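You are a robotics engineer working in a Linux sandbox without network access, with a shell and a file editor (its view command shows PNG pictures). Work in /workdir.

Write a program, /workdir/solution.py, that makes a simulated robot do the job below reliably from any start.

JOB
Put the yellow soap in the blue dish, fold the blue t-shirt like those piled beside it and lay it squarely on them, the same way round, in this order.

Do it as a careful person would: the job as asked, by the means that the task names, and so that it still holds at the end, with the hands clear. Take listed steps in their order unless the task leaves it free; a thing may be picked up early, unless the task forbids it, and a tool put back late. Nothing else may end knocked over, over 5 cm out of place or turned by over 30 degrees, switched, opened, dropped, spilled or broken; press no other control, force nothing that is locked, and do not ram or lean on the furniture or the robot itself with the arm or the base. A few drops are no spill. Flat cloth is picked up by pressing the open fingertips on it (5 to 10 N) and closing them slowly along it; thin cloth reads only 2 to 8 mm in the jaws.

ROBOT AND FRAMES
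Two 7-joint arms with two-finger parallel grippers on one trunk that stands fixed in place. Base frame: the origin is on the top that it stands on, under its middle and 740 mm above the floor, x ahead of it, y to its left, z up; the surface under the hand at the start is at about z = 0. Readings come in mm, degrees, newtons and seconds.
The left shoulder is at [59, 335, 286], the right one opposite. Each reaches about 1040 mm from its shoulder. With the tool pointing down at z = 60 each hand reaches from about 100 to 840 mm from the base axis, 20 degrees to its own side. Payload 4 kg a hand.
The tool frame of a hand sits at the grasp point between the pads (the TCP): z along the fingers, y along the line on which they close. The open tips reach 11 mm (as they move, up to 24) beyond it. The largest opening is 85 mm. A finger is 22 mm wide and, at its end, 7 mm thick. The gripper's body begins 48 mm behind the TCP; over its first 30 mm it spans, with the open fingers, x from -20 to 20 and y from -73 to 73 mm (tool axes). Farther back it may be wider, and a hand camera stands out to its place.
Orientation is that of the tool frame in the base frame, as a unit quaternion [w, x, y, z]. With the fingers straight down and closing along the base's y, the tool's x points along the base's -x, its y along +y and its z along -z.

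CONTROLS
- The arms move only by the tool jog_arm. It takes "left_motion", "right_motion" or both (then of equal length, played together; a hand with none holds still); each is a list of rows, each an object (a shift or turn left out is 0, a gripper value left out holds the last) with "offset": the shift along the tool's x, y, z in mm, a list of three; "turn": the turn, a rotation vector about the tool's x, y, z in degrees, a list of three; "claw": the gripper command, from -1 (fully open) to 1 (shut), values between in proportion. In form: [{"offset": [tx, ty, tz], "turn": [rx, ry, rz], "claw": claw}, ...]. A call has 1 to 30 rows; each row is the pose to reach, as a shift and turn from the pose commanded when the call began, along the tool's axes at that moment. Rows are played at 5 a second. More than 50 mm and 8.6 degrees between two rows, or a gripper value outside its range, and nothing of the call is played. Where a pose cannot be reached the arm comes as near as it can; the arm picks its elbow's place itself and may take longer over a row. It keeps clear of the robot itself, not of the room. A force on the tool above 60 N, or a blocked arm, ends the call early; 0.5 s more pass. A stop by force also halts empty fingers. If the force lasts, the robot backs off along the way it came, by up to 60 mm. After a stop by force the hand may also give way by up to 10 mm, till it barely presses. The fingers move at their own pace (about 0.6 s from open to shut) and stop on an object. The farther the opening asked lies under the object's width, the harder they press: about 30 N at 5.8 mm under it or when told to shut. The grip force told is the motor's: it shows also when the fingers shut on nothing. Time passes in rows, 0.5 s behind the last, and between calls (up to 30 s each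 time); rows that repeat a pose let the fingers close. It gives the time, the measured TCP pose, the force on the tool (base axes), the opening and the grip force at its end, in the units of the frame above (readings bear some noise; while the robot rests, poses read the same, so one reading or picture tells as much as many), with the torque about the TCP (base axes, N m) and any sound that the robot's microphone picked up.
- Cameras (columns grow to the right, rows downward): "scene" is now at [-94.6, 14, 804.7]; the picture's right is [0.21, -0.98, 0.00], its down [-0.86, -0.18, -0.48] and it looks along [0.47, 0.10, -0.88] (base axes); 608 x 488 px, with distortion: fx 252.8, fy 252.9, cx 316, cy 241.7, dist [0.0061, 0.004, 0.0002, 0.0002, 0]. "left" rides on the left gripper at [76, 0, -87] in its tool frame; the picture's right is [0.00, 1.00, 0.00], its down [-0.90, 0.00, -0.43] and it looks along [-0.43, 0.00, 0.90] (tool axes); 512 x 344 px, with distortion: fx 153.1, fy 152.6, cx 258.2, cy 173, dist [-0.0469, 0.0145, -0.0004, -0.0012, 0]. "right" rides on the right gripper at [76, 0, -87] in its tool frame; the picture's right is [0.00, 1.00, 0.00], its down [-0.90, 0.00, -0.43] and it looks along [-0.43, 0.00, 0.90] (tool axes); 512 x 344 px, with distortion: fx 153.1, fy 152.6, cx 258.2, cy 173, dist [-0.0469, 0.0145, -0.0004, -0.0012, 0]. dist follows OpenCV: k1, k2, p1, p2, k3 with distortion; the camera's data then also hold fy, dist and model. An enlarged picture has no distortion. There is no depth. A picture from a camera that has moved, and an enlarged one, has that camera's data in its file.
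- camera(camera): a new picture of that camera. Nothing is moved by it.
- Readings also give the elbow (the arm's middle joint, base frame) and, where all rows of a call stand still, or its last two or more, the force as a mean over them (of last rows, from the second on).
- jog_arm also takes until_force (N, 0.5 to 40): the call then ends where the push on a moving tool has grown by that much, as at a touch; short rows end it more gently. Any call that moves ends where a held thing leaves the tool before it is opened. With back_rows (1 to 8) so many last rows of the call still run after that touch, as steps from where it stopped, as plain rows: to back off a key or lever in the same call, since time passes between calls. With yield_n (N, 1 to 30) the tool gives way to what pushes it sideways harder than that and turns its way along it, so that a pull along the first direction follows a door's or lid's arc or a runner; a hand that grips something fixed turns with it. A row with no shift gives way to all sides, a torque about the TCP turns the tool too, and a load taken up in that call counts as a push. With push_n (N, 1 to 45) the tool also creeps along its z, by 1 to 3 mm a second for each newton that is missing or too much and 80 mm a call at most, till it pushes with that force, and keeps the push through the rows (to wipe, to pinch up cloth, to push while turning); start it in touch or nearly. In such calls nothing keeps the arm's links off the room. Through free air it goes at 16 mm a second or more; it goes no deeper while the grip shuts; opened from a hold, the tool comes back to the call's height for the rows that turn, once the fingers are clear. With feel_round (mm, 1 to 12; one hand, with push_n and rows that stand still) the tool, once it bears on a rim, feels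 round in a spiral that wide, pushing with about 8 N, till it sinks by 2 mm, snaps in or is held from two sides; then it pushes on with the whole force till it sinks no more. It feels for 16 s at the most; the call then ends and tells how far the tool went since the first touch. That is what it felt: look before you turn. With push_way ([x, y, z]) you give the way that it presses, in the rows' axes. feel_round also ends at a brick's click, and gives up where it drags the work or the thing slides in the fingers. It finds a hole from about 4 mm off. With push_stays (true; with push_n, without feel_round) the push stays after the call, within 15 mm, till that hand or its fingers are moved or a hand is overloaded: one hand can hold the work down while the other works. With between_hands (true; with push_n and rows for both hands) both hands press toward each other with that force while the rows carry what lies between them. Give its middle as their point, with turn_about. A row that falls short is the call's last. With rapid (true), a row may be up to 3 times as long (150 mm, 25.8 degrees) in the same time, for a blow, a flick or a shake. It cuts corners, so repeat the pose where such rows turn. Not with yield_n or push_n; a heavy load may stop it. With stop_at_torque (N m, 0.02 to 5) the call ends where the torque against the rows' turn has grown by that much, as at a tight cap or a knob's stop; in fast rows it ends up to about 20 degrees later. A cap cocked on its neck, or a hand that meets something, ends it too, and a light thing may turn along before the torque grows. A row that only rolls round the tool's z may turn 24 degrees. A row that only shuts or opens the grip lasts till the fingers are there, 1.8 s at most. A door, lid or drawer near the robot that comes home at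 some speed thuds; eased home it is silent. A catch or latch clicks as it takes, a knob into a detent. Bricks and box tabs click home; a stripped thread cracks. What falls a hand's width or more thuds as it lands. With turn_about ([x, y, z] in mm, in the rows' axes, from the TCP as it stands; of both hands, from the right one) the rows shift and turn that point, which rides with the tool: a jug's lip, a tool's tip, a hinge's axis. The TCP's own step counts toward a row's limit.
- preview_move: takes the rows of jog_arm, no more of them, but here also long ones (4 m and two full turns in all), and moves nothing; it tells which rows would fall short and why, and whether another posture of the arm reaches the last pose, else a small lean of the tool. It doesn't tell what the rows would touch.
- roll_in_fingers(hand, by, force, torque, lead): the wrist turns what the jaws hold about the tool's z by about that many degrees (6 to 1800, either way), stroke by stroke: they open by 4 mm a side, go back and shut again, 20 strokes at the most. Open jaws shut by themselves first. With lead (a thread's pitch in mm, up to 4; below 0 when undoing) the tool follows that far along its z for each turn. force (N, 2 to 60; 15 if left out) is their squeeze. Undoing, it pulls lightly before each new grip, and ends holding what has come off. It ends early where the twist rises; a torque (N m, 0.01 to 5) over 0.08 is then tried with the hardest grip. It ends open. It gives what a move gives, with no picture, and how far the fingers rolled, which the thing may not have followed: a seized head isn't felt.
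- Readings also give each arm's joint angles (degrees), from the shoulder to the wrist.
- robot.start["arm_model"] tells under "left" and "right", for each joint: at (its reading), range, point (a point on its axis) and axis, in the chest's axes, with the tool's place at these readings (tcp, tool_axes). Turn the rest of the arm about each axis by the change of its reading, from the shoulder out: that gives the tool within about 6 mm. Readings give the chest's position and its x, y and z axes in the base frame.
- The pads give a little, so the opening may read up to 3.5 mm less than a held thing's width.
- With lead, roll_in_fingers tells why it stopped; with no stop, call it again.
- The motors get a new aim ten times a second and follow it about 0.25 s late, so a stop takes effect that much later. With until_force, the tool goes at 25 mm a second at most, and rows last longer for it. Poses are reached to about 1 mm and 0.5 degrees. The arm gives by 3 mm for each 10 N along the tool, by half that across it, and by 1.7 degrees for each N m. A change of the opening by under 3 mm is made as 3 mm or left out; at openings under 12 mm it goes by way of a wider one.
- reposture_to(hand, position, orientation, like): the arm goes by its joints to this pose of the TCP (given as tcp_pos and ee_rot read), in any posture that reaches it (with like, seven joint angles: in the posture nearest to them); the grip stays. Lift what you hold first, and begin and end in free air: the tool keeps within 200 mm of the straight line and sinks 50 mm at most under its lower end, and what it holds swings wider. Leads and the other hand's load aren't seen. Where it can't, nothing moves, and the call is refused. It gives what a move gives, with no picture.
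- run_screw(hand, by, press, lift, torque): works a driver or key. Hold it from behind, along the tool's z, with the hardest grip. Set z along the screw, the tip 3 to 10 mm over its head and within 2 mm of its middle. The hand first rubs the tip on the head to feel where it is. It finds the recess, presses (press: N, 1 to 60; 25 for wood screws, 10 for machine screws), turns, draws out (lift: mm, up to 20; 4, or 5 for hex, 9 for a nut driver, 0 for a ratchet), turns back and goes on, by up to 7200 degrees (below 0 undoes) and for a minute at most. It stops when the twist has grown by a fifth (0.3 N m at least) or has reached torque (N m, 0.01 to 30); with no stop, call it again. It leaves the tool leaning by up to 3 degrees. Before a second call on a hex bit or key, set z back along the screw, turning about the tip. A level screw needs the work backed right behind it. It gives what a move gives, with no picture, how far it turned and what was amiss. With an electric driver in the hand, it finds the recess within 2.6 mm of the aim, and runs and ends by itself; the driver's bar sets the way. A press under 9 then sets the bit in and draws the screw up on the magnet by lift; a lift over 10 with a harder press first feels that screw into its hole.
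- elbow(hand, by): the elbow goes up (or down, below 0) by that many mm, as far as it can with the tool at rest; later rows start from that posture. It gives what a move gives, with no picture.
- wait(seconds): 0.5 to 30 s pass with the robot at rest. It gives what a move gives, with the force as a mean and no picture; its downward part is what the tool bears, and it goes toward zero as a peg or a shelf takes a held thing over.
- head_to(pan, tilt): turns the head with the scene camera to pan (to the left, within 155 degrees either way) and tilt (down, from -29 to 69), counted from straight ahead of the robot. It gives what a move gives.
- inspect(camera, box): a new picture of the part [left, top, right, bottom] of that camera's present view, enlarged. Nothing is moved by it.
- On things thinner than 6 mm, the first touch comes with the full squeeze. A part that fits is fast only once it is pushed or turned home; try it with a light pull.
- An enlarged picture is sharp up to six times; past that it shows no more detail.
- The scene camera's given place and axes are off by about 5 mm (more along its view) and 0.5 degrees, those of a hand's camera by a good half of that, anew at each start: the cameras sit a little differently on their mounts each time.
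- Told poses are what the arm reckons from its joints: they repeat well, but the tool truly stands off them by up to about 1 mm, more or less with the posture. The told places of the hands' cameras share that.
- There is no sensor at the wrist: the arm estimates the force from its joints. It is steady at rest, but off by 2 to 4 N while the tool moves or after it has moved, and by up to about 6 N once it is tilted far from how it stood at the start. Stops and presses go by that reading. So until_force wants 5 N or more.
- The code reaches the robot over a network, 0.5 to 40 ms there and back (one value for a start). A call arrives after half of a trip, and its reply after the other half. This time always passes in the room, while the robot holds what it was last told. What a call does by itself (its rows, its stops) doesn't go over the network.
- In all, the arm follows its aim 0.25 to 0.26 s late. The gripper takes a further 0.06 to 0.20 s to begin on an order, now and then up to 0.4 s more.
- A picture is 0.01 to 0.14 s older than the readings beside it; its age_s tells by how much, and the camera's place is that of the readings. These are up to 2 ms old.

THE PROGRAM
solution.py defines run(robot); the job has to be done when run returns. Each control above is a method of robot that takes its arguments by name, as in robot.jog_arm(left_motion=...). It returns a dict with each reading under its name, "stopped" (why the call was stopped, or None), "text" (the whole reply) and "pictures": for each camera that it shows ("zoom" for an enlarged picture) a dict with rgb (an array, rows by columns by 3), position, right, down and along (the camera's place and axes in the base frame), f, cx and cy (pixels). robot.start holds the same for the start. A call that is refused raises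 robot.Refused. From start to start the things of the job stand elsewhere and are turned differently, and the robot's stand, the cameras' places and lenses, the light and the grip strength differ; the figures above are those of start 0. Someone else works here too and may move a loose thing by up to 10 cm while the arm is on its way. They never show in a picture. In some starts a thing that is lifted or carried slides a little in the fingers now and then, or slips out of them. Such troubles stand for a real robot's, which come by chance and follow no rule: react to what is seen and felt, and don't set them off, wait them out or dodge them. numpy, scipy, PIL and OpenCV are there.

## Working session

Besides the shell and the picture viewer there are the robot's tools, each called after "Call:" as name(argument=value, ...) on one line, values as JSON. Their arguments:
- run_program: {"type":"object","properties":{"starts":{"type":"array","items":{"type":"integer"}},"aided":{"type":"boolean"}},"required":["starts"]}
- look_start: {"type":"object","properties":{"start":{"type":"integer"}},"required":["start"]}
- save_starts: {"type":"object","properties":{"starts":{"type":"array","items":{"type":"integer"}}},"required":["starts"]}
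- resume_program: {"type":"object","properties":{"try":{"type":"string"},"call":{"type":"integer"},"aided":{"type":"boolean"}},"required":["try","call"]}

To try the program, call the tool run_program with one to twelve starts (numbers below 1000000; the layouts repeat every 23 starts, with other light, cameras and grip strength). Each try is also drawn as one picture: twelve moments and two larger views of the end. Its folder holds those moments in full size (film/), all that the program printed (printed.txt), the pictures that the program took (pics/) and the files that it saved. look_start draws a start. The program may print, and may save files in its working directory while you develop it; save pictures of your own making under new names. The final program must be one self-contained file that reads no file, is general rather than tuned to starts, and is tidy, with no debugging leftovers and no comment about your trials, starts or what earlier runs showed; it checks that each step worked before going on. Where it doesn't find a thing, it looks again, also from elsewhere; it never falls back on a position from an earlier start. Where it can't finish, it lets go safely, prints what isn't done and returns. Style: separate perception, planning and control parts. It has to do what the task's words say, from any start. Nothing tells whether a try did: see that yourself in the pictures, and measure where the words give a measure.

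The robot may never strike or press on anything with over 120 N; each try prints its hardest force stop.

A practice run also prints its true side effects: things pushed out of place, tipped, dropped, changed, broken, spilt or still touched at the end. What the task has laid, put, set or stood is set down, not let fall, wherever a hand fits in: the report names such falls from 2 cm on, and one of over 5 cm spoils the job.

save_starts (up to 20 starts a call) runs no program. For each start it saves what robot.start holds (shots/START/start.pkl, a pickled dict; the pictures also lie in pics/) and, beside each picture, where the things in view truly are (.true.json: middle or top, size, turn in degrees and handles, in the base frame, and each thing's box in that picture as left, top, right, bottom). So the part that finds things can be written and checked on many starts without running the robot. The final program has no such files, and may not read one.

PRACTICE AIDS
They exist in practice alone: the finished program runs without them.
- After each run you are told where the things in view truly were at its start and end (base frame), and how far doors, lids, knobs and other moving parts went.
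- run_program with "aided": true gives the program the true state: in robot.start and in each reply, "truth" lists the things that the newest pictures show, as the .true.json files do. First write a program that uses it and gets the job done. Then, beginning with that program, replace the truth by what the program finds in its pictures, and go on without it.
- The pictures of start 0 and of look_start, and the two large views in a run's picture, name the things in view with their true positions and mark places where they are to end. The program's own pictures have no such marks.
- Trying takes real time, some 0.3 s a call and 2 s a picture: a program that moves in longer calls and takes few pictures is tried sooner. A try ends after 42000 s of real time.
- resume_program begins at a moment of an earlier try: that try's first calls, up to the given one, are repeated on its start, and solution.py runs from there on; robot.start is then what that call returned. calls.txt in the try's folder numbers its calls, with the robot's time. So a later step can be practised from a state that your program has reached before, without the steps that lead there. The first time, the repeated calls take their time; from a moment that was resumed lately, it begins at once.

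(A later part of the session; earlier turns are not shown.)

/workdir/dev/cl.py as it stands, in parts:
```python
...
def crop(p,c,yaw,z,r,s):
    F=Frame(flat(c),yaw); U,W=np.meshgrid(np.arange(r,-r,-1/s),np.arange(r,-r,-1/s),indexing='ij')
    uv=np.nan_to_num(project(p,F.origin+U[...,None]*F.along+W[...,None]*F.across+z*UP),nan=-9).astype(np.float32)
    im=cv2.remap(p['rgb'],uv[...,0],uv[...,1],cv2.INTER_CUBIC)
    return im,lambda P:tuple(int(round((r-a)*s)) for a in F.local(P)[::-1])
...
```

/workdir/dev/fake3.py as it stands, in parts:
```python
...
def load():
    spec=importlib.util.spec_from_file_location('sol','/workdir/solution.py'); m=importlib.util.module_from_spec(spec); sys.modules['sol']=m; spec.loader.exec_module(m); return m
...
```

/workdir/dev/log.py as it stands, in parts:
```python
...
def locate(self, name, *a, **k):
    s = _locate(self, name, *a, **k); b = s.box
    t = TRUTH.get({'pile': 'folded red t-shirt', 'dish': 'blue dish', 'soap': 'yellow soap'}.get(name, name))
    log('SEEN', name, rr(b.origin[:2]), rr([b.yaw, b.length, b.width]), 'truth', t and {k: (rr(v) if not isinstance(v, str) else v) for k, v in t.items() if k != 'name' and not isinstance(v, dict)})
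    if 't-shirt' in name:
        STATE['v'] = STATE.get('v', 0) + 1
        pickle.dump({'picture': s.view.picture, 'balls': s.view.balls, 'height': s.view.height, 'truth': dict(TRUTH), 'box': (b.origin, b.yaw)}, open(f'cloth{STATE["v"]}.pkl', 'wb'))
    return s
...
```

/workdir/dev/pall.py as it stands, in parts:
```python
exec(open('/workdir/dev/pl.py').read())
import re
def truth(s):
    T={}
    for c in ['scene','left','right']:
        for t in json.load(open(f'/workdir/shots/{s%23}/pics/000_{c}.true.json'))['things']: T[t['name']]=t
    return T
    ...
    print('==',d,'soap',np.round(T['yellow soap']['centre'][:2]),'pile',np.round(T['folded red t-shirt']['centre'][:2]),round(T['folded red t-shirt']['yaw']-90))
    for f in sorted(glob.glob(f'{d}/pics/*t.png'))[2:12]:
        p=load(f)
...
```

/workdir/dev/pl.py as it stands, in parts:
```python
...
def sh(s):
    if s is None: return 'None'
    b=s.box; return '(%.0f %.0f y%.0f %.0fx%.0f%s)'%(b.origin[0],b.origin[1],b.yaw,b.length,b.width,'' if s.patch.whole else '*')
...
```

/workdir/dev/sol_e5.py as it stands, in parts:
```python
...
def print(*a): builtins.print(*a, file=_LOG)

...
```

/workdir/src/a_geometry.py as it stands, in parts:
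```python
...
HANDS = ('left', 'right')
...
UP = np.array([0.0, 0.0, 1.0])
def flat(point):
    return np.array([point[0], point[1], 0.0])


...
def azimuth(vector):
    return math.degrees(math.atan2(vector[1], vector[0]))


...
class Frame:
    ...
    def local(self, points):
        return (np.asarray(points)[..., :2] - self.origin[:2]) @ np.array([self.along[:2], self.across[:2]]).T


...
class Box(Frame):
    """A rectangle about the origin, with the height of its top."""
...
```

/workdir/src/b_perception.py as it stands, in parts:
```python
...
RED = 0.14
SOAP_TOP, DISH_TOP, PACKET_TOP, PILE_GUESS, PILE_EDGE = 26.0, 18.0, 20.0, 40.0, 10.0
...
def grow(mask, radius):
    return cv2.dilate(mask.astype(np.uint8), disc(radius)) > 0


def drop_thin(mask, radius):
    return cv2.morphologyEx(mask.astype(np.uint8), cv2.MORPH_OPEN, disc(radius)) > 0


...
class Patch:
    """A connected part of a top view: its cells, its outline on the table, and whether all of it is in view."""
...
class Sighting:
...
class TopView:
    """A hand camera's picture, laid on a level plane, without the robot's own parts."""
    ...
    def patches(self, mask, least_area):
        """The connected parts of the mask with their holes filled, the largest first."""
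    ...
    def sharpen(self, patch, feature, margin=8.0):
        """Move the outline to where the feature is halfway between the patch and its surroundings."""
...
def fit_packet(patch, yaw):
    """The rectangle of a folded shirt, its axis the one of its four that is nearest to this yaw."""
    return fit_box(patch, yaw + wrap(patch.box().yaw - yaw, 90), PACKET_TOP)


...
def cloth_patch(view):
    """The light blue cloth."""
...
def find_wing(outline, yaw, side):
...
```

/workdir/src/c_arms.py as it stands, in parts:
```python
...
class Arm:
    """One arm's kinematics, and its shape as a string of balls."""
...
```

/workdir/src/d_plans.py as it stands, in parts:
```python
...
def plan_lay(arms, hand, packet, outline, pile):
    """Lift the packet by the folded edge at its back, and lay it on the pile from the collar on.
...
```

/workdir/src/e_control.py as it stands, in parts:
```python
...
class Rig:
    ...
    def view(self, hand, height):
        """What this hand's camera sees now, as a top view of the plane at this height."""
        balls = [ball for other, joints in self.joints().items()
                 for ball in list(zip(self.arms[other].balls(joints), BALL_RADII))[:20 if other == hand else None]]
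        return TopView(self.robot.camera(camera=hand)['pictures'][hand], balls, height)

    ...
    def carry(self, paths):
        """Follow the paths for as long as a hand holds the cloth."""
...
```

View /workdir/dev/m.png

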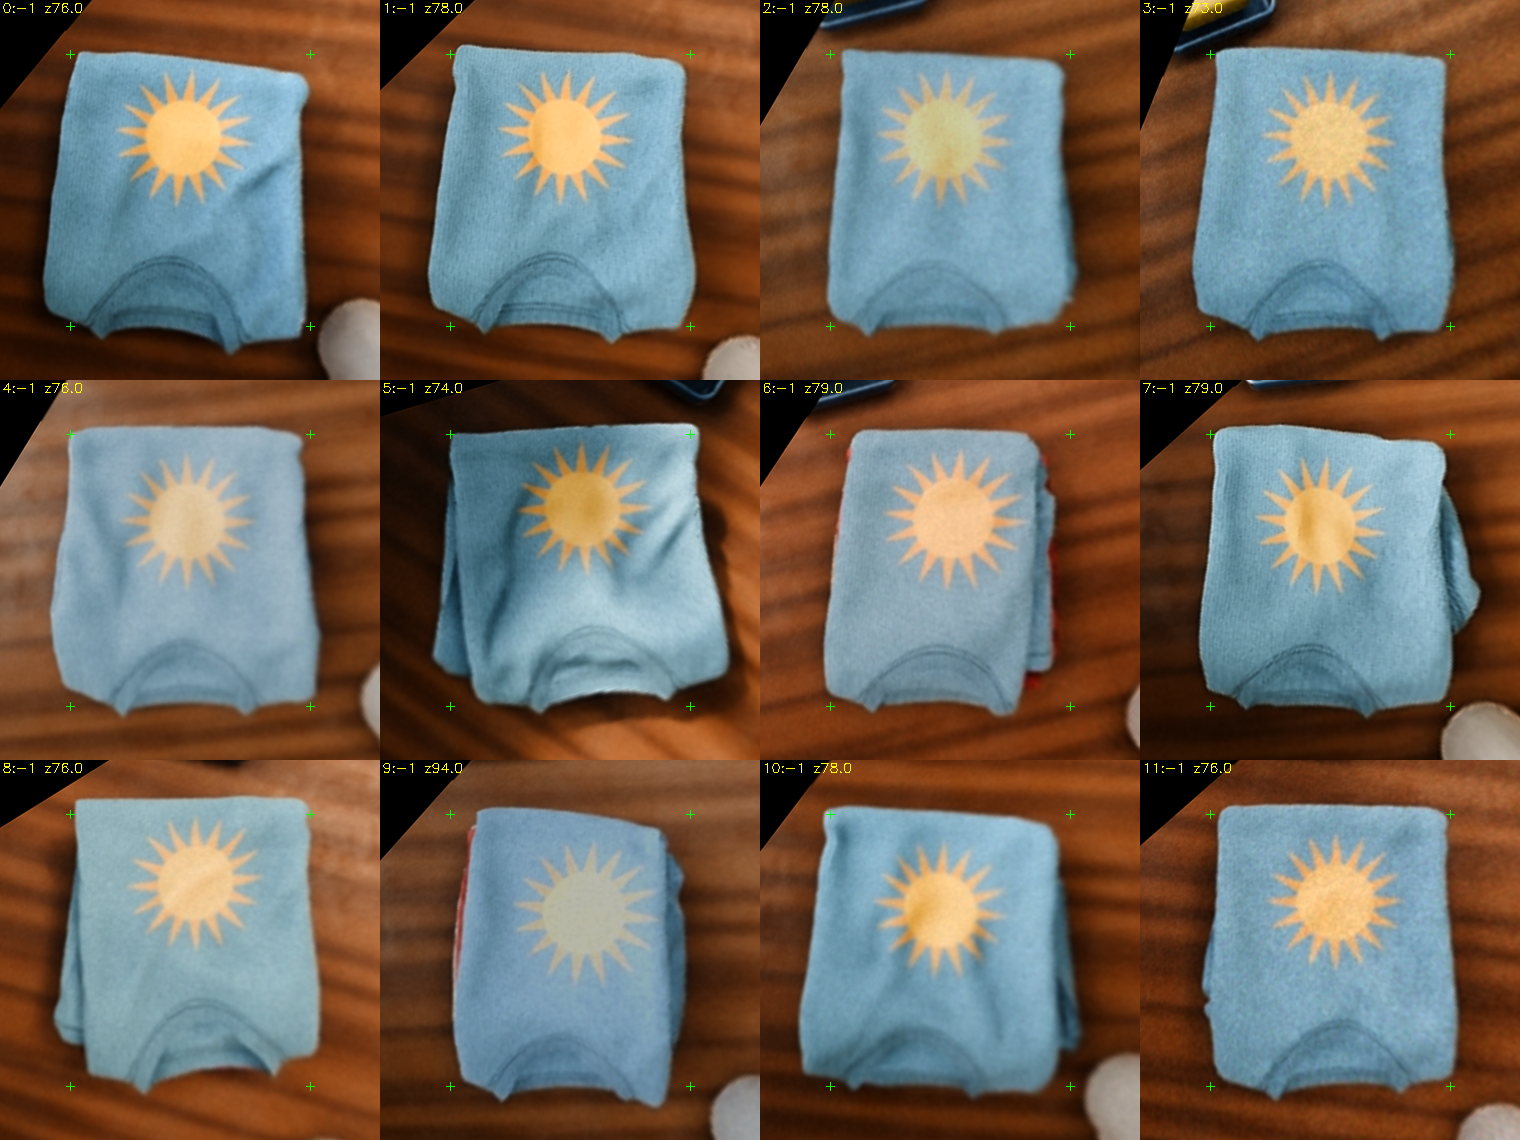

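```bash
cd /workdir; cat > dev/skew.py <<'EOF'
import sys, pickle, glob
exec(''.join(open(f'/workdir/src/{f}.py').read() for f in ('a_geometry','b_perception','c_arms','d_plans')))
r=lambda x: np.round(x).astype(int).tolist()
out=[]
for run in sys.argv[1:]:
  for s in range(12):
    fs=sorted(glob.glob(f'/workdir/runs/{run}_start{s}/cloth*.pkl'),key=lambda f:int(f.split('cloth')[-1][:-4]))
    if len(fs)<6: continue
    D=pickle.load(open(fs[-1],'rb')); pi=D['truth']['folded red t-shirt']; t=D['truth']['blue t-shirt']; F=Box(flat(pi['centre']),pi['yaw']-90,230,205,41)
    if np.linalg.norm(np.array(t['centre'][:2])-pi['centre'][:2])>100: continue
    P=[pickle.load(open(f,'rb')) for f in fs]; P=[p for p in P if np.linalg.norm(p['box'][0][:2]-pi['centre'][:2])>150][-1]
    patch=cloth_patch(TopView(P['picture'],P['balls'],P['height'])); packet=fit_packet(patch,0); pt=P['truth']['blue t-shirt']
    st=pickle.load(open(f'/workdir/shots/{s}/start.pkl','rb')); arms={h:Arm(st,h) for h in HANDS}
    txt=''
    for h in HANDS:
        p=plan_lay(arms,h,packet,patch.outline,F)
        for q in (p.carry[8],p.carry[12],p.carry[-1]):
            z=q.rotation.apply(UP); txt+=f" {round(math.degrees(math.asin(z@F.across))):3d}/{round(math.degrees(math.atan2(-z@F.along,-z[2]))):3d}"
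        txt+=' |'
    hem=np.mean([F.local(np.array(q)) for q in t['own_corners'][:2]],axis=0); hem0=np.mean([packet.local(np.array(q)) for q in pt['own_corners'][:2]],axis=0)
    out.append((F.yaw,f"{run}/{s:2d} pile {r(F.origin[:2])} {round(F.yaw):3d} neck {r(F.local(np.array(t['neck'])))} hem {r(hem)} before: neck {r(packet.local(np.array(pt['neck'])))} hem {r(hem0)} L{round(packet.length)} W{round(packet.width)} lean/pitch {txt}"))
for _,l in sorted(out): print(l)
EOF
python dev/skew.py 012 013
```

```text
012/ 3 pile [265, 534] -22 neck [-130, -15] hem [-64, -5] before: neck [124, -6] hem [83, 10] L259 W207 lean/pitch    0/  0   0/ 14   0/ 30 |  28/ 42  28/ 14  28/ 30 |
013/ 3 pile [265, 534] -22 neck [-126, 8] hem [-98, 11] before: neck [115, -5] hem [110, 5] L241 W204 lean/pitch    0/  0   0/ 14   0/ 30 |  28/ 38  28/ 14  28/ 30 |
013/ 6 pile [268, 514] -15 neck [-122, 11] hem [-86, 27] before: neck [116, -5] hem [103, 13] L235 W175 lean/pitch    0/  0   0/ 14   0/ 30 |  28/ 30  28/ 14  28/ 30 |
012/ 2 pile [266, 541] -14 neck [-135, -2] hem [-55, 22] before: neck [128, -14] hem [72, 25] L255 W179 lean/pitch    0/  0   0/ 14   0/ 30 |  34/ 36  28/ 14  32/ 30 |
013/ 2 pile [266, 541] -14 neck [-123, 17] hem [-102, -14] before: neck [113, 0] hem [113, 7] L233 W196 lean/pitch    0/  0   0/ 14   0/ 30 |  30/ 32  28/ 14  30/ 30 |
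012/ 4 pile [231, 537]  -8 neck [-131, -1] hem [-58, -7] before: neck [125, -13] hem [86, 4] L259 W214 lean/pitch    0/  0   0/ 14   0/ 30 |  26/ 58  28/ 14  30/ 28 |
013/ 4 pile [231, 537]  -8 neck [-127, 1] hem [-92, 6] before: neck [115, -13] hem [106, 11] L241 W216 lean/pitch    0/  0   0/ 14   0/ 30 |  26/ 50  28/ 14  30/ 30 |
012/ 7 pile [263, 469]  -7 neck [-130, 12] hem [-60, -8] before: neck [123, 8] hem [91, -2] L261 W221 lean/pitch    0/  0   0/ 14   0/ 30 |  18/ 72  28/ 14  28/ 30 |
013/ 7 pile [263, 469]  -7 neck [-126, 21] hem [-72, -31] before: neck [104, -16] hem [107, -4] L242 W188 lean/pitch    0/  0   0/ 14   0/ 30 |  20/ 52  28/ 14  28/ 30 |
012/ 9 pile [249, 512]  -4 neck [-128, 32] hem [-71, -3] before: neck [123, 15] hem [88, -6] L252 W194 lean/pitch    0/  0   0/ 14   0/ 30 |  28/ 56  28/ 14  32/ 24 |
013/ 9 pile [249, 512]  -4 neck [-128, 2] hem [-89, 10] before: neck [117, -16] hem [93, 18] L240 W177 lean/pitch    0/  0   0/ 14   0/ 30 |  28/ 40  28/ 14  34/ 28 |
012/10 pile [210, 531]   1 neck [-130, 13] hem [-73, -4] before: neck [126, -5] hem [86, 2] L257 W211 lean/pitch    0/  0   0/ 14   0/ 30 |  28/ 72  28/ 14  34/ 22 |
013/10 pile [210, 531]   1 neck [-128, 22] hem [-90, -31] before: neck [115, -11] hem [112, 5] L235 W208 lean/pitch    0/  0   0/ 14   0/ 30 |  28/ 70  28/ 14  34/ 24 |
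012/ 0 pile [199, 526]   5 neck [-130, 1] hem [-75, 22] before: neck [123, -10] hem [90, 12] L251 W207 lean/pitch    0/  0   0/ 14   0/ 30 |  30/ 70  28/ 14  36/ 20 |
012/11 pile [252, 528]   5 neck [-124, -19] hem [-80, 0] before: neck [121, -6] hem [88, 2] L251 W204 lean/pitch    0/  0   0/ 14   0/ 30 |  32/ 42  30/ 14  40/ 16 |
013/ 0 pile [199, 526]   5 neck [-122, 19] hem [-112, 20] before: neck [108, 2] hem [123, 2] L237 W211 lean/pitch    0/  0   0/ 14   0/ 30 |  30/ 70  28/ 14  34/ 20 |
013/11 pile [252, 528]   5 neck [-126, -10] hem [-87, 1] before: neck [117, -12] hem [108, 1] L242 W198 lean/pitch    0/  0   0/ 14   0/ 30 |  32/ 36  30/ 14  40/ 16 |
013/ 1 pile [231, 545]   8 neck [-123, 16] hem [-103, -1] before: neck [109, -5] hem [117, -4] L236 W200 lean/pitch    0/  0   0/ 14   0/ 30 |  36/ 42  32/ 14  40/ 10 |
012/ 8 pile [261, 531]  14 neck [-129, -28] hem [-54, -14] before: neck [126, -19] hem [79, 10] L257 W204 lean/pitch    0/  0   0/ 14   0/ 30 |  34/ 26  34/ 10  42/ -2 |
013/ 8 pile [261, 531]  14 neck [-109, -19] hem [-87, -1] before: neck [114, -11] hem [114, 4] L236 W211 lean/pitch    0/  0   0/ 14   0/ 30 |  30/ 16  32/  8  40/  0 |
012/ 5 pile [248, 542]  32 neck [-81, 0] hem [-61, -8] before: neck [124, 0] hem [102, 1] L244 W222 lean/pitch    0/  0   0/ 14   0/ 30 |  28/  0  36/ -4  34/-26 |
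013/ 5 pile [248, 542]  32 neck [-111, -27] hem [-92, -7] before: neck [114, -14] hem [124, -1] L233 W219 lean/pitch    0/  0   0/ 14   0/ 30 |  28/  0  36/ -4  36/-24 |
```

```bash
cd /workdir; cat > dev/own.py <<'EOF'
import sys, pickle, glob
exec(''.join(open(f'/workdir/src/{f}.py').read() for f in ('a_geometry','b_perception')))
r=lambda x: ' '.join(f'{int(round(v)):4d}' for v in x)
for s in sys.argv[2:]:
    fs=sorted(glob.glob(f'/workdir/runs/{sys.argv[1]}_start{s}/cloth*.pkl'),key=lambda f:int(f.split('cloth')[-1][:-4]))
    for k,f in list(enumerate(fs))[2:]:
        D=pickle.load(open(f,'rb')); pi=D['truth']['folded red t-shirt']; t=D['truth']['blue t-shirt']
        patch=cloth_patch(TopView(D['picture'],D['balls'],D['height']))
        to=azimuth(np.array(t['centre'])-t['neck']); B=fit_packet(patch,to)
        print(s,k+1,'LW',r([B.length,B.width]),'top',t['top_z'],'neck',r(B.local(np.array(t['neck']))),'| hem',*[r([*B.local(np.array(q)),q[2]])+' |' for q in t['own_corners']])
EOF
python dev/own.py 013 0 1 3 7 8 10 11
```

```text
0 3 LW  485  213 top 24.0 neck -239    3 | hem  240   43   14 |  239  -48   16 | -131   45   13 | -145  -53   15 |
0 4 LW  238  213 top 37.0 neck -108   -3 | hem -125   40    6 | -124  -50    5 |   -4   42   11 |  -15  -57    9 |
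0 5 LW  237  211 top 38.0 neck -108   -2 | hem -125   41    6 | -121  -46    6 |   -6   38   10 |  -11  -52    9 |
0 6 LW  251  228 top 76.0 neck -120    0 | hem -111  -76   51 | -108   81   46 |  -30  -39   54 |  -52   25   47 |
1 3 LW  484  209 top 24.0 neck -240    4 | hem  241   40   16 |  236  -36   16 | -140   37   18 | -146  -57   13 |
1 4 LW  239  211 top 38.0 neck -111    5 | hem -122   40    7 | -120  -38    6 |  -12   38   13 |  -20  -56    9 |
1 5 LW  236  200 top 37.0 neck -109    5 | hem -123   34    6 | -111  -26    6 |  -15   28   12 |  -16  -50    9 |
1 6 LW  248  224 top 78.0 neck -124    1 | hem  -99  -93   47 | -105   63   48 |  -31  -40   53 |  -67   19   48 |
1 7 LW  247  224 top 78.0 neck -124    2 | hem -100  -91   48 | -105   64   48 |  -31  -41   51 |  -68   20   48 |
3 3 LW  490  210 top 25.0 neck -243    7 | hem  237   30   18 |  233  -34   17 | -142   47   13 | -147  -61   12 |
3 4 LW  239  211 top 38.0 neck -121    8 | hem -116   35    6 | -116  -45    7 |  -22   46   10 |  -27  -61    9 |
3 5 LW  241  204 top 37.0 neck -115    5 | hem -112   31    5 | -109  -40    6 |  -20   39    9 |  -19  -59    9 |
3 6 LW  252  221 top 73.0 neck -126   -3 | hem  -99  -77   48 |  -97   79   47 |  -50  -30   54 |  -60   25   48 |
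7 3 LW  495  216 top 25.0 neck -243   -1 | hem  238   44   16 |  235  -37   16 | -141   60   24 | -135  -45   13 |
7 4 LW  243  219 top 35.0 neck -121   -1 | hem -118   45    6 | -118  -40    5 |  -25   61   10 |  -14  -46   11 |
7 5 LW  242  188 top 46.0 neck -104   16 | hem -114   25    8 | -101  -16    4 |  -22   43    9 |   -3  -33    9 |
7 6 LW  250  228 top 79.0 neck -130   15 | hem  -57 -124   15 |  -87   53   49 |  -43  -23   48 |  -67   26   49 |
7 7 LW  249  229 top 79.0 neck -129   15 | hem  -56 -123   15 |  -88   55   49 |  -42  -24   48 |  -66   26   49 |
8 3 LW  486  205 top 24.0 neck -241   -5 | hem  236   25   11 |  237  -36   18 | -140   58   11 | -146  -65   10 |
8 4 LW  237  214 top 35.0 neck -117    3 | hem -120   23    5 | -118  -53    7 |  -14   64    6 |  -26  -59    9 |
8 5 LW  236  211 top 34.0 neck -114   11 | hem -116   32    5 | -111  -40    7 |  -13   70    6 |  -20  -48    9 |
8 6 LW  247  225 top 77.0 neck -122  -16 | hem -100  -65   51 | -100   70   53 |  -33  -64   67 |  -38   42   52 |
8 7 LW  247  224 top 76.0 neck -123  -17 | hem -100  -66   50 |  -99   69   51 |  -35  -63   66 |  -39   42   51 |
10 3 LW  485  213 top 42.0 neck -241   13 | hem  241   47   17 |  233  -46   12 | -147    0   12 | -138  -64   31 |
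10 4 LW  231  211 top 45.0 neck -120    8 | hem -122   42    5 | -110  -55   20 |  -29   -1   12 |  -20  -66   14 |
10 5 LW  235  208 top 41.0 neck -115   11 | hem -115   43    5 | -109  -54    5 |  -20    3   13 |  -11  -63   12 |
10 6 LW  252  240 top 80.0 neck -131    3 | hem  -89 -151   16 |  -86   58   62 |  -58   -3   57 |  -77   16   48 |
10 7 LW  254  240 top 78.0 neck -130    1 | hem  -90 -153   16 |  -86   55   60 |  -57   -6   55 |  -78   13   49 |
11 3 LW  486  206 top 23.0 neck -242    4 | hem  238   33   18 |  234  -41   16 | -144   55    8 | -144  -66   15 |
11 4 LW  242  210 top 39.0 neck -122    7 | hem -114   36    4 | -115  -50    6 |  -23   58    5 |  -28  -64   10 |
11 5 LW  242  198 top 39.0 neck -117   12 | hem -110   35    4 | -105  -37    6 |  -21   55    5 |  -20  -54    9 |
11 6 LW  253  218 top 76.0 neck -131   -6 | hem -104  -72   49 |  -77   80   46 |  -61  -42   59 |  -42   43   49 |
11 7 LW  252  217 top 76.0 neck -131   -7 | hem -104  -73   49 |  -78   80   46 |  -61  -42   58 |  -43   43   47 |
```

```bash
cd /workdir; cat dev/pl.py; cat > dev/soapf.py <<'EOF'
exec(open('/workdir/dev/pl.py').read())
def cands(view):
    pale = (view.greenness > -0.19) & (view.blueness < 0.02) & (view.green > np.median(view.green[view.seen]))
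    for patch in view.patches(drop_thin(pale, 10), 1500):
        around = grow(patch.mask, 36) & ~grow(patch.mask, 16) & view.seen
        patch = view.sharpen(patch, view.green + view.red - np.maximum(4 * (view.blue - view.red), 0), 4)
        box = patch.box(view.height)
        if (25 < box.width < 72 and 45 < box.length < 115 and patch.area > 0.64 * box.length * box.width
                and (around & (view.redness > RED)).sum() < 0.45 * around.sum()):
            ring = grow(patch.mask, 20) & ~grow(patch.mask, 8) & view.seen
            g = np.median(view.green[patch.mask])
            yield box, patch.whole, g, np.median(view.greenness[patch.mask]), np.median(view.blueness[patch.mask]), np.percentile(view.red[ring], [50]) / np.median(view.red[patch.mask]), np.percentile(view.green[ring], [50, 75]) / g, pale[ring].mean(), g / np.median(view.green[view.seen])
def truth(s):
    T={}
    for c in ['scene','left','right']:
        for t in json.load(open(f'/workdir/shots/{s%23}/pics/000_{c}.true.json'))['things']: T[t['name']]=t
    return T
rows=[]
for d in sys.argv[1:]:
    s=int(d.split('start')[1]); T=truth(s); c=np.array(T['yellow soap']['centre'][:2])
    for f in sorted(glob.glob(f'{d}/pics/*t.png'))[2:]:
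        p=load(f)
        if 'dist' not in p: continue
        for b,whole,g,gr,bl,rr_,rg,pr,rel in cands(TopView(p,[],SOAP_TOP)):
            kind='true' if np.linalg.norm(b.origin[:2]-c)<25 else 'dish' if np.linalg.norm(b.origin[:2]-[495,570])<40 else 'FALSE'
            rows.append((kind,f,b,whole,g,gr,bl,*rr_,*rg,pr,rel))
for k in ('true','dish'):
    A=np.array([r[4:] for r in rows if r[0]==k]); print(k,len(A),'\n',np.round(np.percentile(A,[0,5,50,95,100],axis=0),2))
for r in rows:
    if r[0]=='FALSE': print(r[1][5:],sh(Sighting(r[2],Patch(None,None,r[3]),None)) if 0 else np.round([*r[2].origin[:2],r[2].length,r[2].width]),r[3],np.round(r[4:],2))
EOF
python dev/soapf.py runs/013_start* runs/011_start* 2>&1 | tail -70
```

```text
import pickle, sys, time, json, glob
exec(open('/workdir/src/a_geometry.py').read()+open('/workdir/src/b_perception.py').read())
def load(png):
    p=json.load(open(png[:-4]+'.json')); p['rgb']=cv2.imread(png)[:,:,::-1].copy()
    for k in ('position','right','down','along'): p[k]=np.array(p[k],float)
    return p
def sh(s):
    if s is None: return 'None'
    b=s.box; return '(%.0f %.0f y%.0f %.0fx%.0f%s)'%(b.origin[0],b.origin[1],b.yaw,b.length,b.width,'' if s.patch.whole else '*')
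def topimg(v): return np.clip(np.dstack([v.blue,v.green,v.red])*v.seen[...,None],0,255).astype(np.uint8)
013_start9/pics/080_left.png [494. 498.  68.  38.] False [ 2.2186e+02 -6.0000e-02 -2.5000e-01  7.1000e-01  6.4000e-01  6.9000e-01
  1.0000e-02  1.8000e+00]
013_start9/pics/125_right.png [388. 510.  64.  36.] True [139.34  -0.17  -0.29   1.     0.97   1.02   0.3    1.22]
013_start9/pics/125_right.png [423. 396.  80.  34.] True [149.45  -0.17  -0.29   0.93   0.91   0.93   0.18   1.31]
013_start9/pics/155_left.png [-144.  887.   96.   56.] False [ 1.4685e+02 -1.4000e-01 -3.9000e-01  9.2000e-01  9.1000e-01  9.5000e-01
  2.6000e-01  1.0500e+00]
013_start9/pics/173_left.png [-150.  894.   74.   42.] False [ 1.4949e+02 -1.4000e-01 -3.8000e-01  9.5000e-01  9.3000e-01  9.7000e-01
  6.0000e-02  1.0200e+00]
011_start12/pics/009_left.png [  6. 991. 108.  54.] True [128.83  -0.17  -0.51   0.95   0.94   1.02   0.44   1.04]
011_start12/pics/012_left.png [-158.  897.   88.   37.] False [ 1.1425e+02 -1.8000e-01 -5.5000e-01  8.9000e-01  8.7000e-01  9.0000e-01
  7.0000e-02  1.0700e+00]
011_start12/pics/028_left.png [459. 423.  72.  46.] False [ 2.3448e+02 -6.0000e-02 -2.2000e-01  6.5000e-01  4.9000e-01  5.3000e-01
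  0.0000e+00  1.7600e+00]
011_start12/pics/034_left.png [433. 417.  79.  47.] False [ 2.1091e+02 -6.0000e-02 -2.2000e-01  6.6000e-01  4.9000e-01  5.4000e-01
  0.0000e+00  1.7500e+00]
011_start12/pics/036_left.png [431. 416.  77.  46.] True [ 2.0623e+02 -6.0000e-02 -2.0000e-01  7.0000e-01  5.3000e-01  5.6000e-01
  0.0000e+00  1.6500e+00]
011_start12/pics/040_left.png [430. 415.  78.  46.] True [ 2.1709e+02 -6.0000e-02 -2.1000e-01  7.1000e-01  5.4000e-01  5.7000e-01
  0.0000e+00  1.6000e+00]
011_start12/pics/046_left.png [431. 416.  77.  46.] True [ 2.2341e+02 -6.0000e-02 -2.0000e-01  7.0000e-01  5.3000e-01  5.7000e-01
  0.0000e+00  1.6400e+00]
011_start12/pics/049_left.png [430. 415.  77.  46.] True [ 2.3502e+02 -6.0000e-02 -2.1000e-01  7.1000e-01  5.4000e-01  5.7000e-01
  0.0000e+00  1.5900e+00]
011_start12/pics/055_left.png [430. 416.  77.  46.] True [ 2.1148e+02 -6.0000e-02 -2.0000e-01  7.0000e-01  5.3000e-01  5.6000e-01
  0.0000e+00  1.6400e+00]
011_start12/pics/058_left.png [430. 415.  77.  46.] True [ 2.1249e+02 -6.0000e-02 -2.1000e-01  7.0000e-01  5.4000e-01  5.7000e-01
  0.0000e+00  1.6000e+00]
011_start12/pics/064_left.png [430. 416.  77.  46.] True [ 2.088e+02 -6.000e-02 -2.000e-01  7.000e-01  5.300e-01  5.600e-01
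  0.000e+00  1.640e+00]
011_start12/pics/068_left.png [430. 415.  78.  46.] True [ 2.0132e+02 -6.0000e-02 -2.1000e-01  7.1000e-01  5.4000e-01  5.7000e-01
  0.0000e+00  1.6000e+00]
011_start12/pics/074_left.png [431. 416.  77.  46.] True [ 2.0356e+02 -6.0000e-02 -2.0000e-01  7.0000e-01  5.3000e-01  5.6000e-01
  0.0000e+00  1.6400e+00]
011_start12/pics/077_left.png [430. 415.  77.  46.] True [ 2.1091e+02 -6.0000e-02 -2.1000e-01  7.0000e-01  5.4000e-01  5.7000e-01
  0.0000e+00  1.6000e+00]
011_start13/pics/057_left.png [492. 502.  60.  42.] False [ 2.2135e+02 -4.0000e-02 -1.4000e-01  5.6000e-01  6.2000e-01  7.4000e-01
  1.0000e-02  1.6400e+00]
011_start13/pics/069_right.png [ 106. -316.   88.   30.] False [ 1.5646e+02 -7.0000e-02 -1.5000e-01  6.2000e-01  4.2000e-01  4.6000e-01
  0.0000e+00  1.3800e+00]
011_start13/pics/073_right.png [565. 577.  86.  54.] False [ 1.7191e+02 -1.7000e-01 -3.2000e-01  6.4000e-01  6.5000e-01  1.0000e+00
  2.9000e-01  1.2500e+00]
011_start13/pics/080_left.png [103. 346.  75.  34.] False [ 2.2157e+02 -2.0000e-02 -4.0000e-02  8.2000e-01  6.0000e-01  6.4000e-01
  0.0000e+00  1.5000e+00]
011_start15/pics/033_left.png [489. 507.  64.  40.] False [ 2.0575e+02 -9.0000e-02 -3.3000e-01  5.0000e-01  6.2000e-01  7.0000e-01
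  1.0000e-02  1.6800e+00]
011_start15/pics/045_right.png [ 93. 359.  82.  62.] False [ 1.9358e+02 -2.0000e-02 -5.0000e-02  8.7000e-01  6.9000e-01  7.1000e-01
  0.0000e+00  1.2800e+00]
011_start15/pics/052_left.png [467. 662.  82.  39.] True [141.12  -0.16  -0.29   0.97   0.92   0.98   0.18   1.16]
011_start15/pics/052_left.png [102. 350.  76.  36.] False [ 1.8347e+02 -4.0000e-02 -6.0000e-02  7.8000e-01  5.6000e-01  5.8000e-01
  0.0000e+00  1.5100e+00]
011_start16/pics/034_left.png [490. 498.  62.  42.] False [ 1.7471e+02 -1.6000e-01 -5.9000e-01  3.9000e-01  5.3000e-01  5.7000e-01
  1.0000e-02  2.3500e+00]
011_start16/pics/069_left.png [  56. -307.   98.   68.] False [ 1.8844e+02 -4.0000e-02 -7.0000e-02  5.9000e-01  3.6000e-01  3.9000e-01
  0.0000e+00  1.7300e+00]
011_start16/pics/074_right.png [ 72. 309. 102.  60.] False [119.29  -0.14  -0.24   0.84   0.74   0.77   0.     1.13]
011_start16/pics/078_right.png [-170. -531.  107.   61.] False [ 1.4977e+02 -1.8000e-01 -3.9000e-01  9.2000e-01  9.0000e-01  9.5000e-01
  1.0000e-01  1.9000e+00]
011_start17/pics/064_left.png [315. 573.  65.  46.] True [ 2.0148e+02 -1.8000e-01 -5.1000e-01  9.5000e-01  7.2000e-01  7.8000e-01
  0.0000e+00  2.2100e+00]
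011_start17/pics/073_right.png [ 66. 305. 108.  66.] False [101.03  -0.12  -0.23   0.73   0.57   0.66   0.     1.26]
011_start18/pics/034_left.png [491. 503.  66.  40.] False [ 1.5976e+02 -1.2000e-01 -5.0000e-01  4.0000e-01  6.1000e-01  6.6000e-01
  2.0000e-02  1.8400e+00]
011_start18/pics/049_right.png [ 92. 338.  96.  48.] False [ 1.5671e+02 -1.1000e-01 -2.1000e-01  8.1000e-01  5.6000e-01  5.9000e-01
  0.0000e+00  1.3300e+00]
011_start19/pics/035_left.png [496. 498.  64.  36.] False [ 1.5295e+02 -1.4000e-01 -6.9000e-01  4.2000e-01  5.8000e-01  7.4000e-01
  1.0000e-02  1.7400e+00]
011_start19/pics/049_right.png [ 92. 336. 106.  58.] False [ 2.1161e+02 -5.0000e-02 -1.2000e-01  7.6000e-01  5.3000e-01  5.5000e-01
  0.0000e+00  1.3700e+00]
011_start19/pics/056_left.png [102. 341.  81.  32.] False [ 1.7188e+02 -5.0000e-02 -1.0000e-01  7.7000e-01  5.4000e-01  5.6000e-01
  0.0000e+00  1.4600e+00]
```

```bash
cd /workdir; cat > dev/wing.py <<'EOF'
import sys, pickle, glob
exec(''.join(open(f'/workdir/src/{f}.py').read() for f in ('a_geometry','b_perception')))
r=lambda x: ' '.join(f'{int(round(v)):4d}' for v in x)
for s in range(12):
    first=1 if s==7 else -1; o=''
    for k,side in ((1,first),(2,-first)):
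        D=pickle.load(open(f'/workdir/runs/{sys.argv[1]}_start{s}/cloth{k}.pkl','rb')); t=np.array(D['truth']['blue t-shirt']['own_corners'])[:,:2]
        patch=cloth_patch(TopView(D['picture'],D['balls'],D['height'])); w=find_wing(patch.outline,4,side)
        c=t[np.argmin(np.linalg.norm(t-w.cuff_corner[:2],axis=1))]; h=t[np.argmin(np.linalg.norm(t-w.hem_corner[:2],axis=1))]
        e=w.cuff_corner[:2]-c; out=side*np.cross(UP,w.along_cuff); eh=w.hem_corner[:2]-h
        o+=f" cuff along/out {r([e@w.along_cuff[:2],e@out[:2]])} ang {azimuth(w.along_cuff):4.0f} hem along/out {r([eh[0],eh@w.outward[:2]])} |"
    print(f'{s:2d}',o)
EOF
python dev/wing.py 013
```

```text
 0  cuff along/out   10   14 ang   36 hem along/out    1   -1 | cuff along/out    2   15 ang  -30 hem along/out    1    0 |
 1  cuff along/out   13   14 ang   37 hem along/out    2   -2 | cuff along/out    0   14 ang  -31 hem along/out    0   -1 |
 2  cuff along/out    7   16 ang   36 hem along/out    1    3 | cuff along/out    2   10 ang  -30 hem along/out   -1   -3 |
 3  cuff along/out    8   17 ang   36 hem along/out    6    3 | cuff along/out    4   15 ang  -30 hem along/out    5    0 |
 4  cuff along/out   10   15 ang   36 hem along/out    4    3 | cuff along/out    2   15 ang  -29 hem along/out    5   -1 |
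 5  cuff along/out   14   11 ang   36 hem along/out   -3   -4 | cuff along/out    0    9 ang  -28 hem along/out   -6    1 |
 6  cuff along/out    9    9 ang   36 hem along/out   -1   -2 | cuff along/out    5   16 ang  -30 hem along/out   -2    1 |
 7  cuff along/out   -1   18 ang  -28 hem along/out    9    5 | cuff along/out   10   18 ang   37 hem along/out    8    1 |
 8  cuff along/out    9   10 ang   37 hem along/out    3   -3 | cuff along/out    0   18 ang  -29 hem along/out    2    5 |
 9  cuff along/out   14   10 ang   36 hem along/out    4   -1 | cuff along/out    2   18 ang  -29 hem along/out    5    4 |
10  cuff along/out   15   13 ang   35 hem along/out    4    0 | cuff along/out    9   15 ang  -30 hem along/out    2    0 |
11  cuff along/out   13   13 ang   36 hem along/out    5   -1 | cuff along/out    4   17 ang  -30 hem along/out    4    2 |
```

```bash
cd /workdir; sed -i '1a np.set_printoptions(suppress=True,linewidth=200)' dev/soapf.py; sed -i "s/if r\[0\]=='FALSE': print/if r[0]=='FALSE' and 'start12' not in r[1] and r[-3]<0.88: print/" dev/soapf.py; python dev/soapf.py runs/013_start* runs/011_start* 2>&1 | cut -c1-150 | head -60
cat > dev/wing2.py <<'EOF'
exec(open('/workdir/dev/cl.py').read().split("if __name__")[0])
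ims=[]
for s in range(12):
    first=1 if s==7 else -1
    for k,side in ((1,first),(2,-first)):
        D=pickle.load(open(f'/workdir/runs/{sys.argv[1]}_start{s}/cloth{k}.pkl','rb'))
        patch=cloth_patch(TopView(D['picture'],D['balls'],D['height'])); w=find_wing(patch.outline,4,side)
        im,px=crop(D['picture'],w.cuff_corner,0,3,50,2); 
        for q in patch.outline: cv2.circle(im,px(q),0,(0,255,0))
        cv2.line(im,px(w.cuff_corner),px(w.cuff_corner+40*w.along_cuff),(255,0,0)); ims.append(im)
cv2.imwrite('/workdir/dev/m.png',np.vstack([np.hstack(ims[i:i+8]) for i in range(0,24,8)])[:,:,::-1])
EOF
python dev/wing2.py 013
```

```text
true 98 
 [[170.5   -0.17  -0.49   0.57   0.42   0.47   0.     1.25]
 [178.45  -0.15  -0.43   0.61   0.45   0.49   0.     1.41]
 [210.05  -0.08  -0.26   0.7    0.52   0.58   0.     1.85]
 [253.43  -0.02  -0.12   0.76   0.58   0.64   0.02   2.24]
 [258.04  -0.    -0.1    0.8    0.66   0.7    0.05   3.73]]
dish 95 
 [[159.27  -0.17  -0.73   0.15   0.27   0.4    0.     1.34]
 [171.1   -0.16  -0.49   0.2    0.32   0.42   0.01   1.47]
 [202.83  -0.11  -0.31   0.38   0.44   0.6    0.09   1.8 ]
 [246.57  -0.    -0.01   0.58   0.58   0.77   0.29   2.28]
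 [258.55   0.01   0.01   0.74   0.64   0.85   0.41   2.88]]
013_start0/pics/009_left.png [268. 529.  63.  54.] True [178.93  -0.18  -0.58   0.95   0.7    0.76   0.     1.76]
013_start0/pics/035_left.png [493. 502.  70.  40.] False [177.6   -0.12  -0.5    0.48   0.54   0.6    0.02   2.35]
013_start0/pics/049_right.png [ 89. 334. 108.  58.] False [139.32  -0.11  -0.22   0.62   0.4    0.46   0.     1.29]
013_start1/pics/033_left.png [495. 504.  68.  38.] False [189.08  -0.16  -0.67   0.46   0.58   0.67   0.02   1.97]
013_start1/pics/045_right.png [ 94. 334. 100.  54.] False [155.03  -0.1   -0.21   0.77   0.54   0.57   0.     1.26]
013_start10/pics/035_left.png [498. 502.  70.  34.] False [184.45  -0.12  -0.44   0.61   0.55   0.65   0.01   2.17]
013_start10/pics/048_right.png [ 95. 339.  96.  56.] False [143.17  -0.08  -0.18   0.83   0.6    0.63   0.     1.28]
013_start11/pics/035_left.png [501. 501.  70.  36.] False [164.65  -0.17  -0.69   0.56   0.58   0.65   0.01   1.96]
013_start11/pics/048_right.png [ 93. 338. 104.  58.] False [157.23  -0.08  -0.15   0.76   0.51   0.54   0.     1.35]
013_start2/pics/033_left.png [498. 498.  70.  40.] False [239.05  -0.07  -0.44   0.63   0.6    0.67   0.01   1.73]
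013_start2/pics/046_right.png [ 93. 336.  94.  56.] False [147.42  -0.11  -0.23   0.81   0.6    0.62   0.     1.3 ]
013_start3/pics/034_left.png [494. 501.  68.  40.] False [162.08  -0.13  -0.76   0.57   0.64   0.74   0.01   1.61]
013_start3/pics/048_right.png [ 92. 335. 108.  60.] False [171.03  -0.06  -0.13   0.69   0.47   0.52   0.     1.42]
013_start4/pics/034_left.png [502. 502.  68.  36.] False [218.64  -0.09  -0.31   0.67   0.64   0.75   0.01   1.68]
013_start4/pics/047_right.png [ 96. 345.  76.  50.] False [197.45  -0.    -0.02   0.82   0.65   0.68   0.     1.25]
013_start5/pics/035_left.png [500. 500.  72.  38.] False [209.38  -0.07  -0.21   0.38   0.38   0.42   0.02   3.47]
013_start6/pics/035_left.png [501. 502.  70.  34.] False [150.62  -0.17  -0.54   0.61   0.61   0.66   0.01   1.72]
013_start6/pics/048_right.png [ 94. 338.  96.  50.] False [149.26  -0.1   -0.2    0.77   0.55   0.59   0.     1.33]
013_start7/pics/035_left.png [490. 396.  68.  38.] False [214.62  -0.09  -0.3    0.61   0.59   0.63   0.02   2.09]
013_start7/pics/042_left.png [494. 468.  76.  46.] True [220.01  -0.1   -0.32   0.2    0.35   0.51   0.03   2.09]
013_start7/pics/049_right.png [504. 475.  82.  56.] True [215.51  -0.1   -0.31   0.42   0.47   0.59   0.13   1.62]
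013_start7/pics/053_right.png [504. 477.  78.  54.] False [203.58  -0.1   -0.32   0.44   0.49   0.59   0.11   1.56]
013_start7/pics/053_right.png [335. 467.  63.  59.] True [193.91  -0.17  -0.53   0.95   0.71   0.76   0.     1.49]
013_start7/pics/070_right.png [505. 463.  52.  46.] False [192.35  -0.09  -0.3    0.45   0.49   0.59   0.11   1.6 ]
013_start7/pics/086_right.png [504. 478.  80.  54.] True [196.52  -0.1   -0.33   0.42   0.47   0.57   0.11   1.71]
013_start7/pics/086_right.png [335. 468.  64.  56.] True [187.53  -0.17  -0.53   0.95   0.72   0.76   0.     1.64]
013_start7/pics/111_right.png [499. 478.  82.  66.] True [218.19  -0.09  -0.29   0.53   0.54   0.61   0.23   1.77]
013_start8/pics/046_right.png [ 92. 340. 102.  54.] False [181.16  -0.05  -0.11   0.78   0.54   0.56   0.     1.28]
013_start9/pics/080_left.png [494. 498.  68.  38.] False [221.86  -0.06  -0.25   0.71   0.64   0.69   0.01   1.8 ]
011_start13/pics/057_left.png [492. 502.  60.  42.] False [221.35  -0.04  -0.14   0.56   0.62   0.74   0.01   1.64]
011_start13/pics/069_right.png [ 106. -316.   88.   30.] False [156.46  -0.07  -0.15   0.62   0.42   0.46   0.     1.38]
011_start13/pics/080_left.png [103. 346.  75.  34.] False [221.57  -0.02  -0.04   0.82   0.6    0.64   0.     1.5 ]
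011_start15/pics/033_left.png [489. 507.  64.  40.] False [205.75  -0.09  -0.33   0.5    0.62   0.7    0.01   1.68]
011_start15/pics/045_right.png [ 93. 359.  82.  62.] False [193.58  -0.02  -0.05   0.87   0.69   0.71   0.     1.28]
011_start15/pics/052_left.png [102. 350.  76.  36.] False [183.47  -0.04  -0.06   0.78   0.56   0.58   0.     1.51]
011_start16/pics/034_left.png [490. 498.  62.  42.] False [174.71  -0.16  -0.59   0.39   0.53   0.57   0.01   2.35]
011_start16/pics/069_left.png [  56. -307.   98.   68.] False [188.44  -0.04  -0.07   0.59   0.36   0.39   0.     1.73]
011_start16/pics/074_right.png [ 72. 309. 102.  60.] False [119.29  -0.14  -0.24   0.84   0.74   0.77   0.     1.13]
011_start17/pics/064_left.png [315. 573.  65.  46.] True [201.48  -0.18  -0.51   0.95   0.72   0.78   0.     2.21]
011_start17/pics/073_right.png [ 66. 305. 108.  66.] False [101.03  -0.12  -0.23   0.73   0.57   0.66   0.     1.26]
011_start18/pics/034_left.png [491. 503.  66.  40.] False [159.76  -0.12  -0.5    0.4    0.61   0.66   0.02   1.84]
011_start18/pics/049_right.png [ 92. 338.  96.  48.] False [156.71  -0.11  -0.21   0.81   0.56   0.59   0.     1.33]
011_start19/pics/035_left.png [496. 498.  64.  36.] False [152.95  -0.14  -0.69   0.42   0.58   0.74   0.01   1.74]
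011_start19/pics/049_right.png [ 92. 336. 106.  58.] False [211.61  -0.05  -0.12   0.76   0.53   0.55   0.     1.37]
011_start19/pics/056_left.png [102. 341.  81.  32.] False [171.88  -0.05  -0.1    0.77   0.54   0.56   0.     1.46]
```

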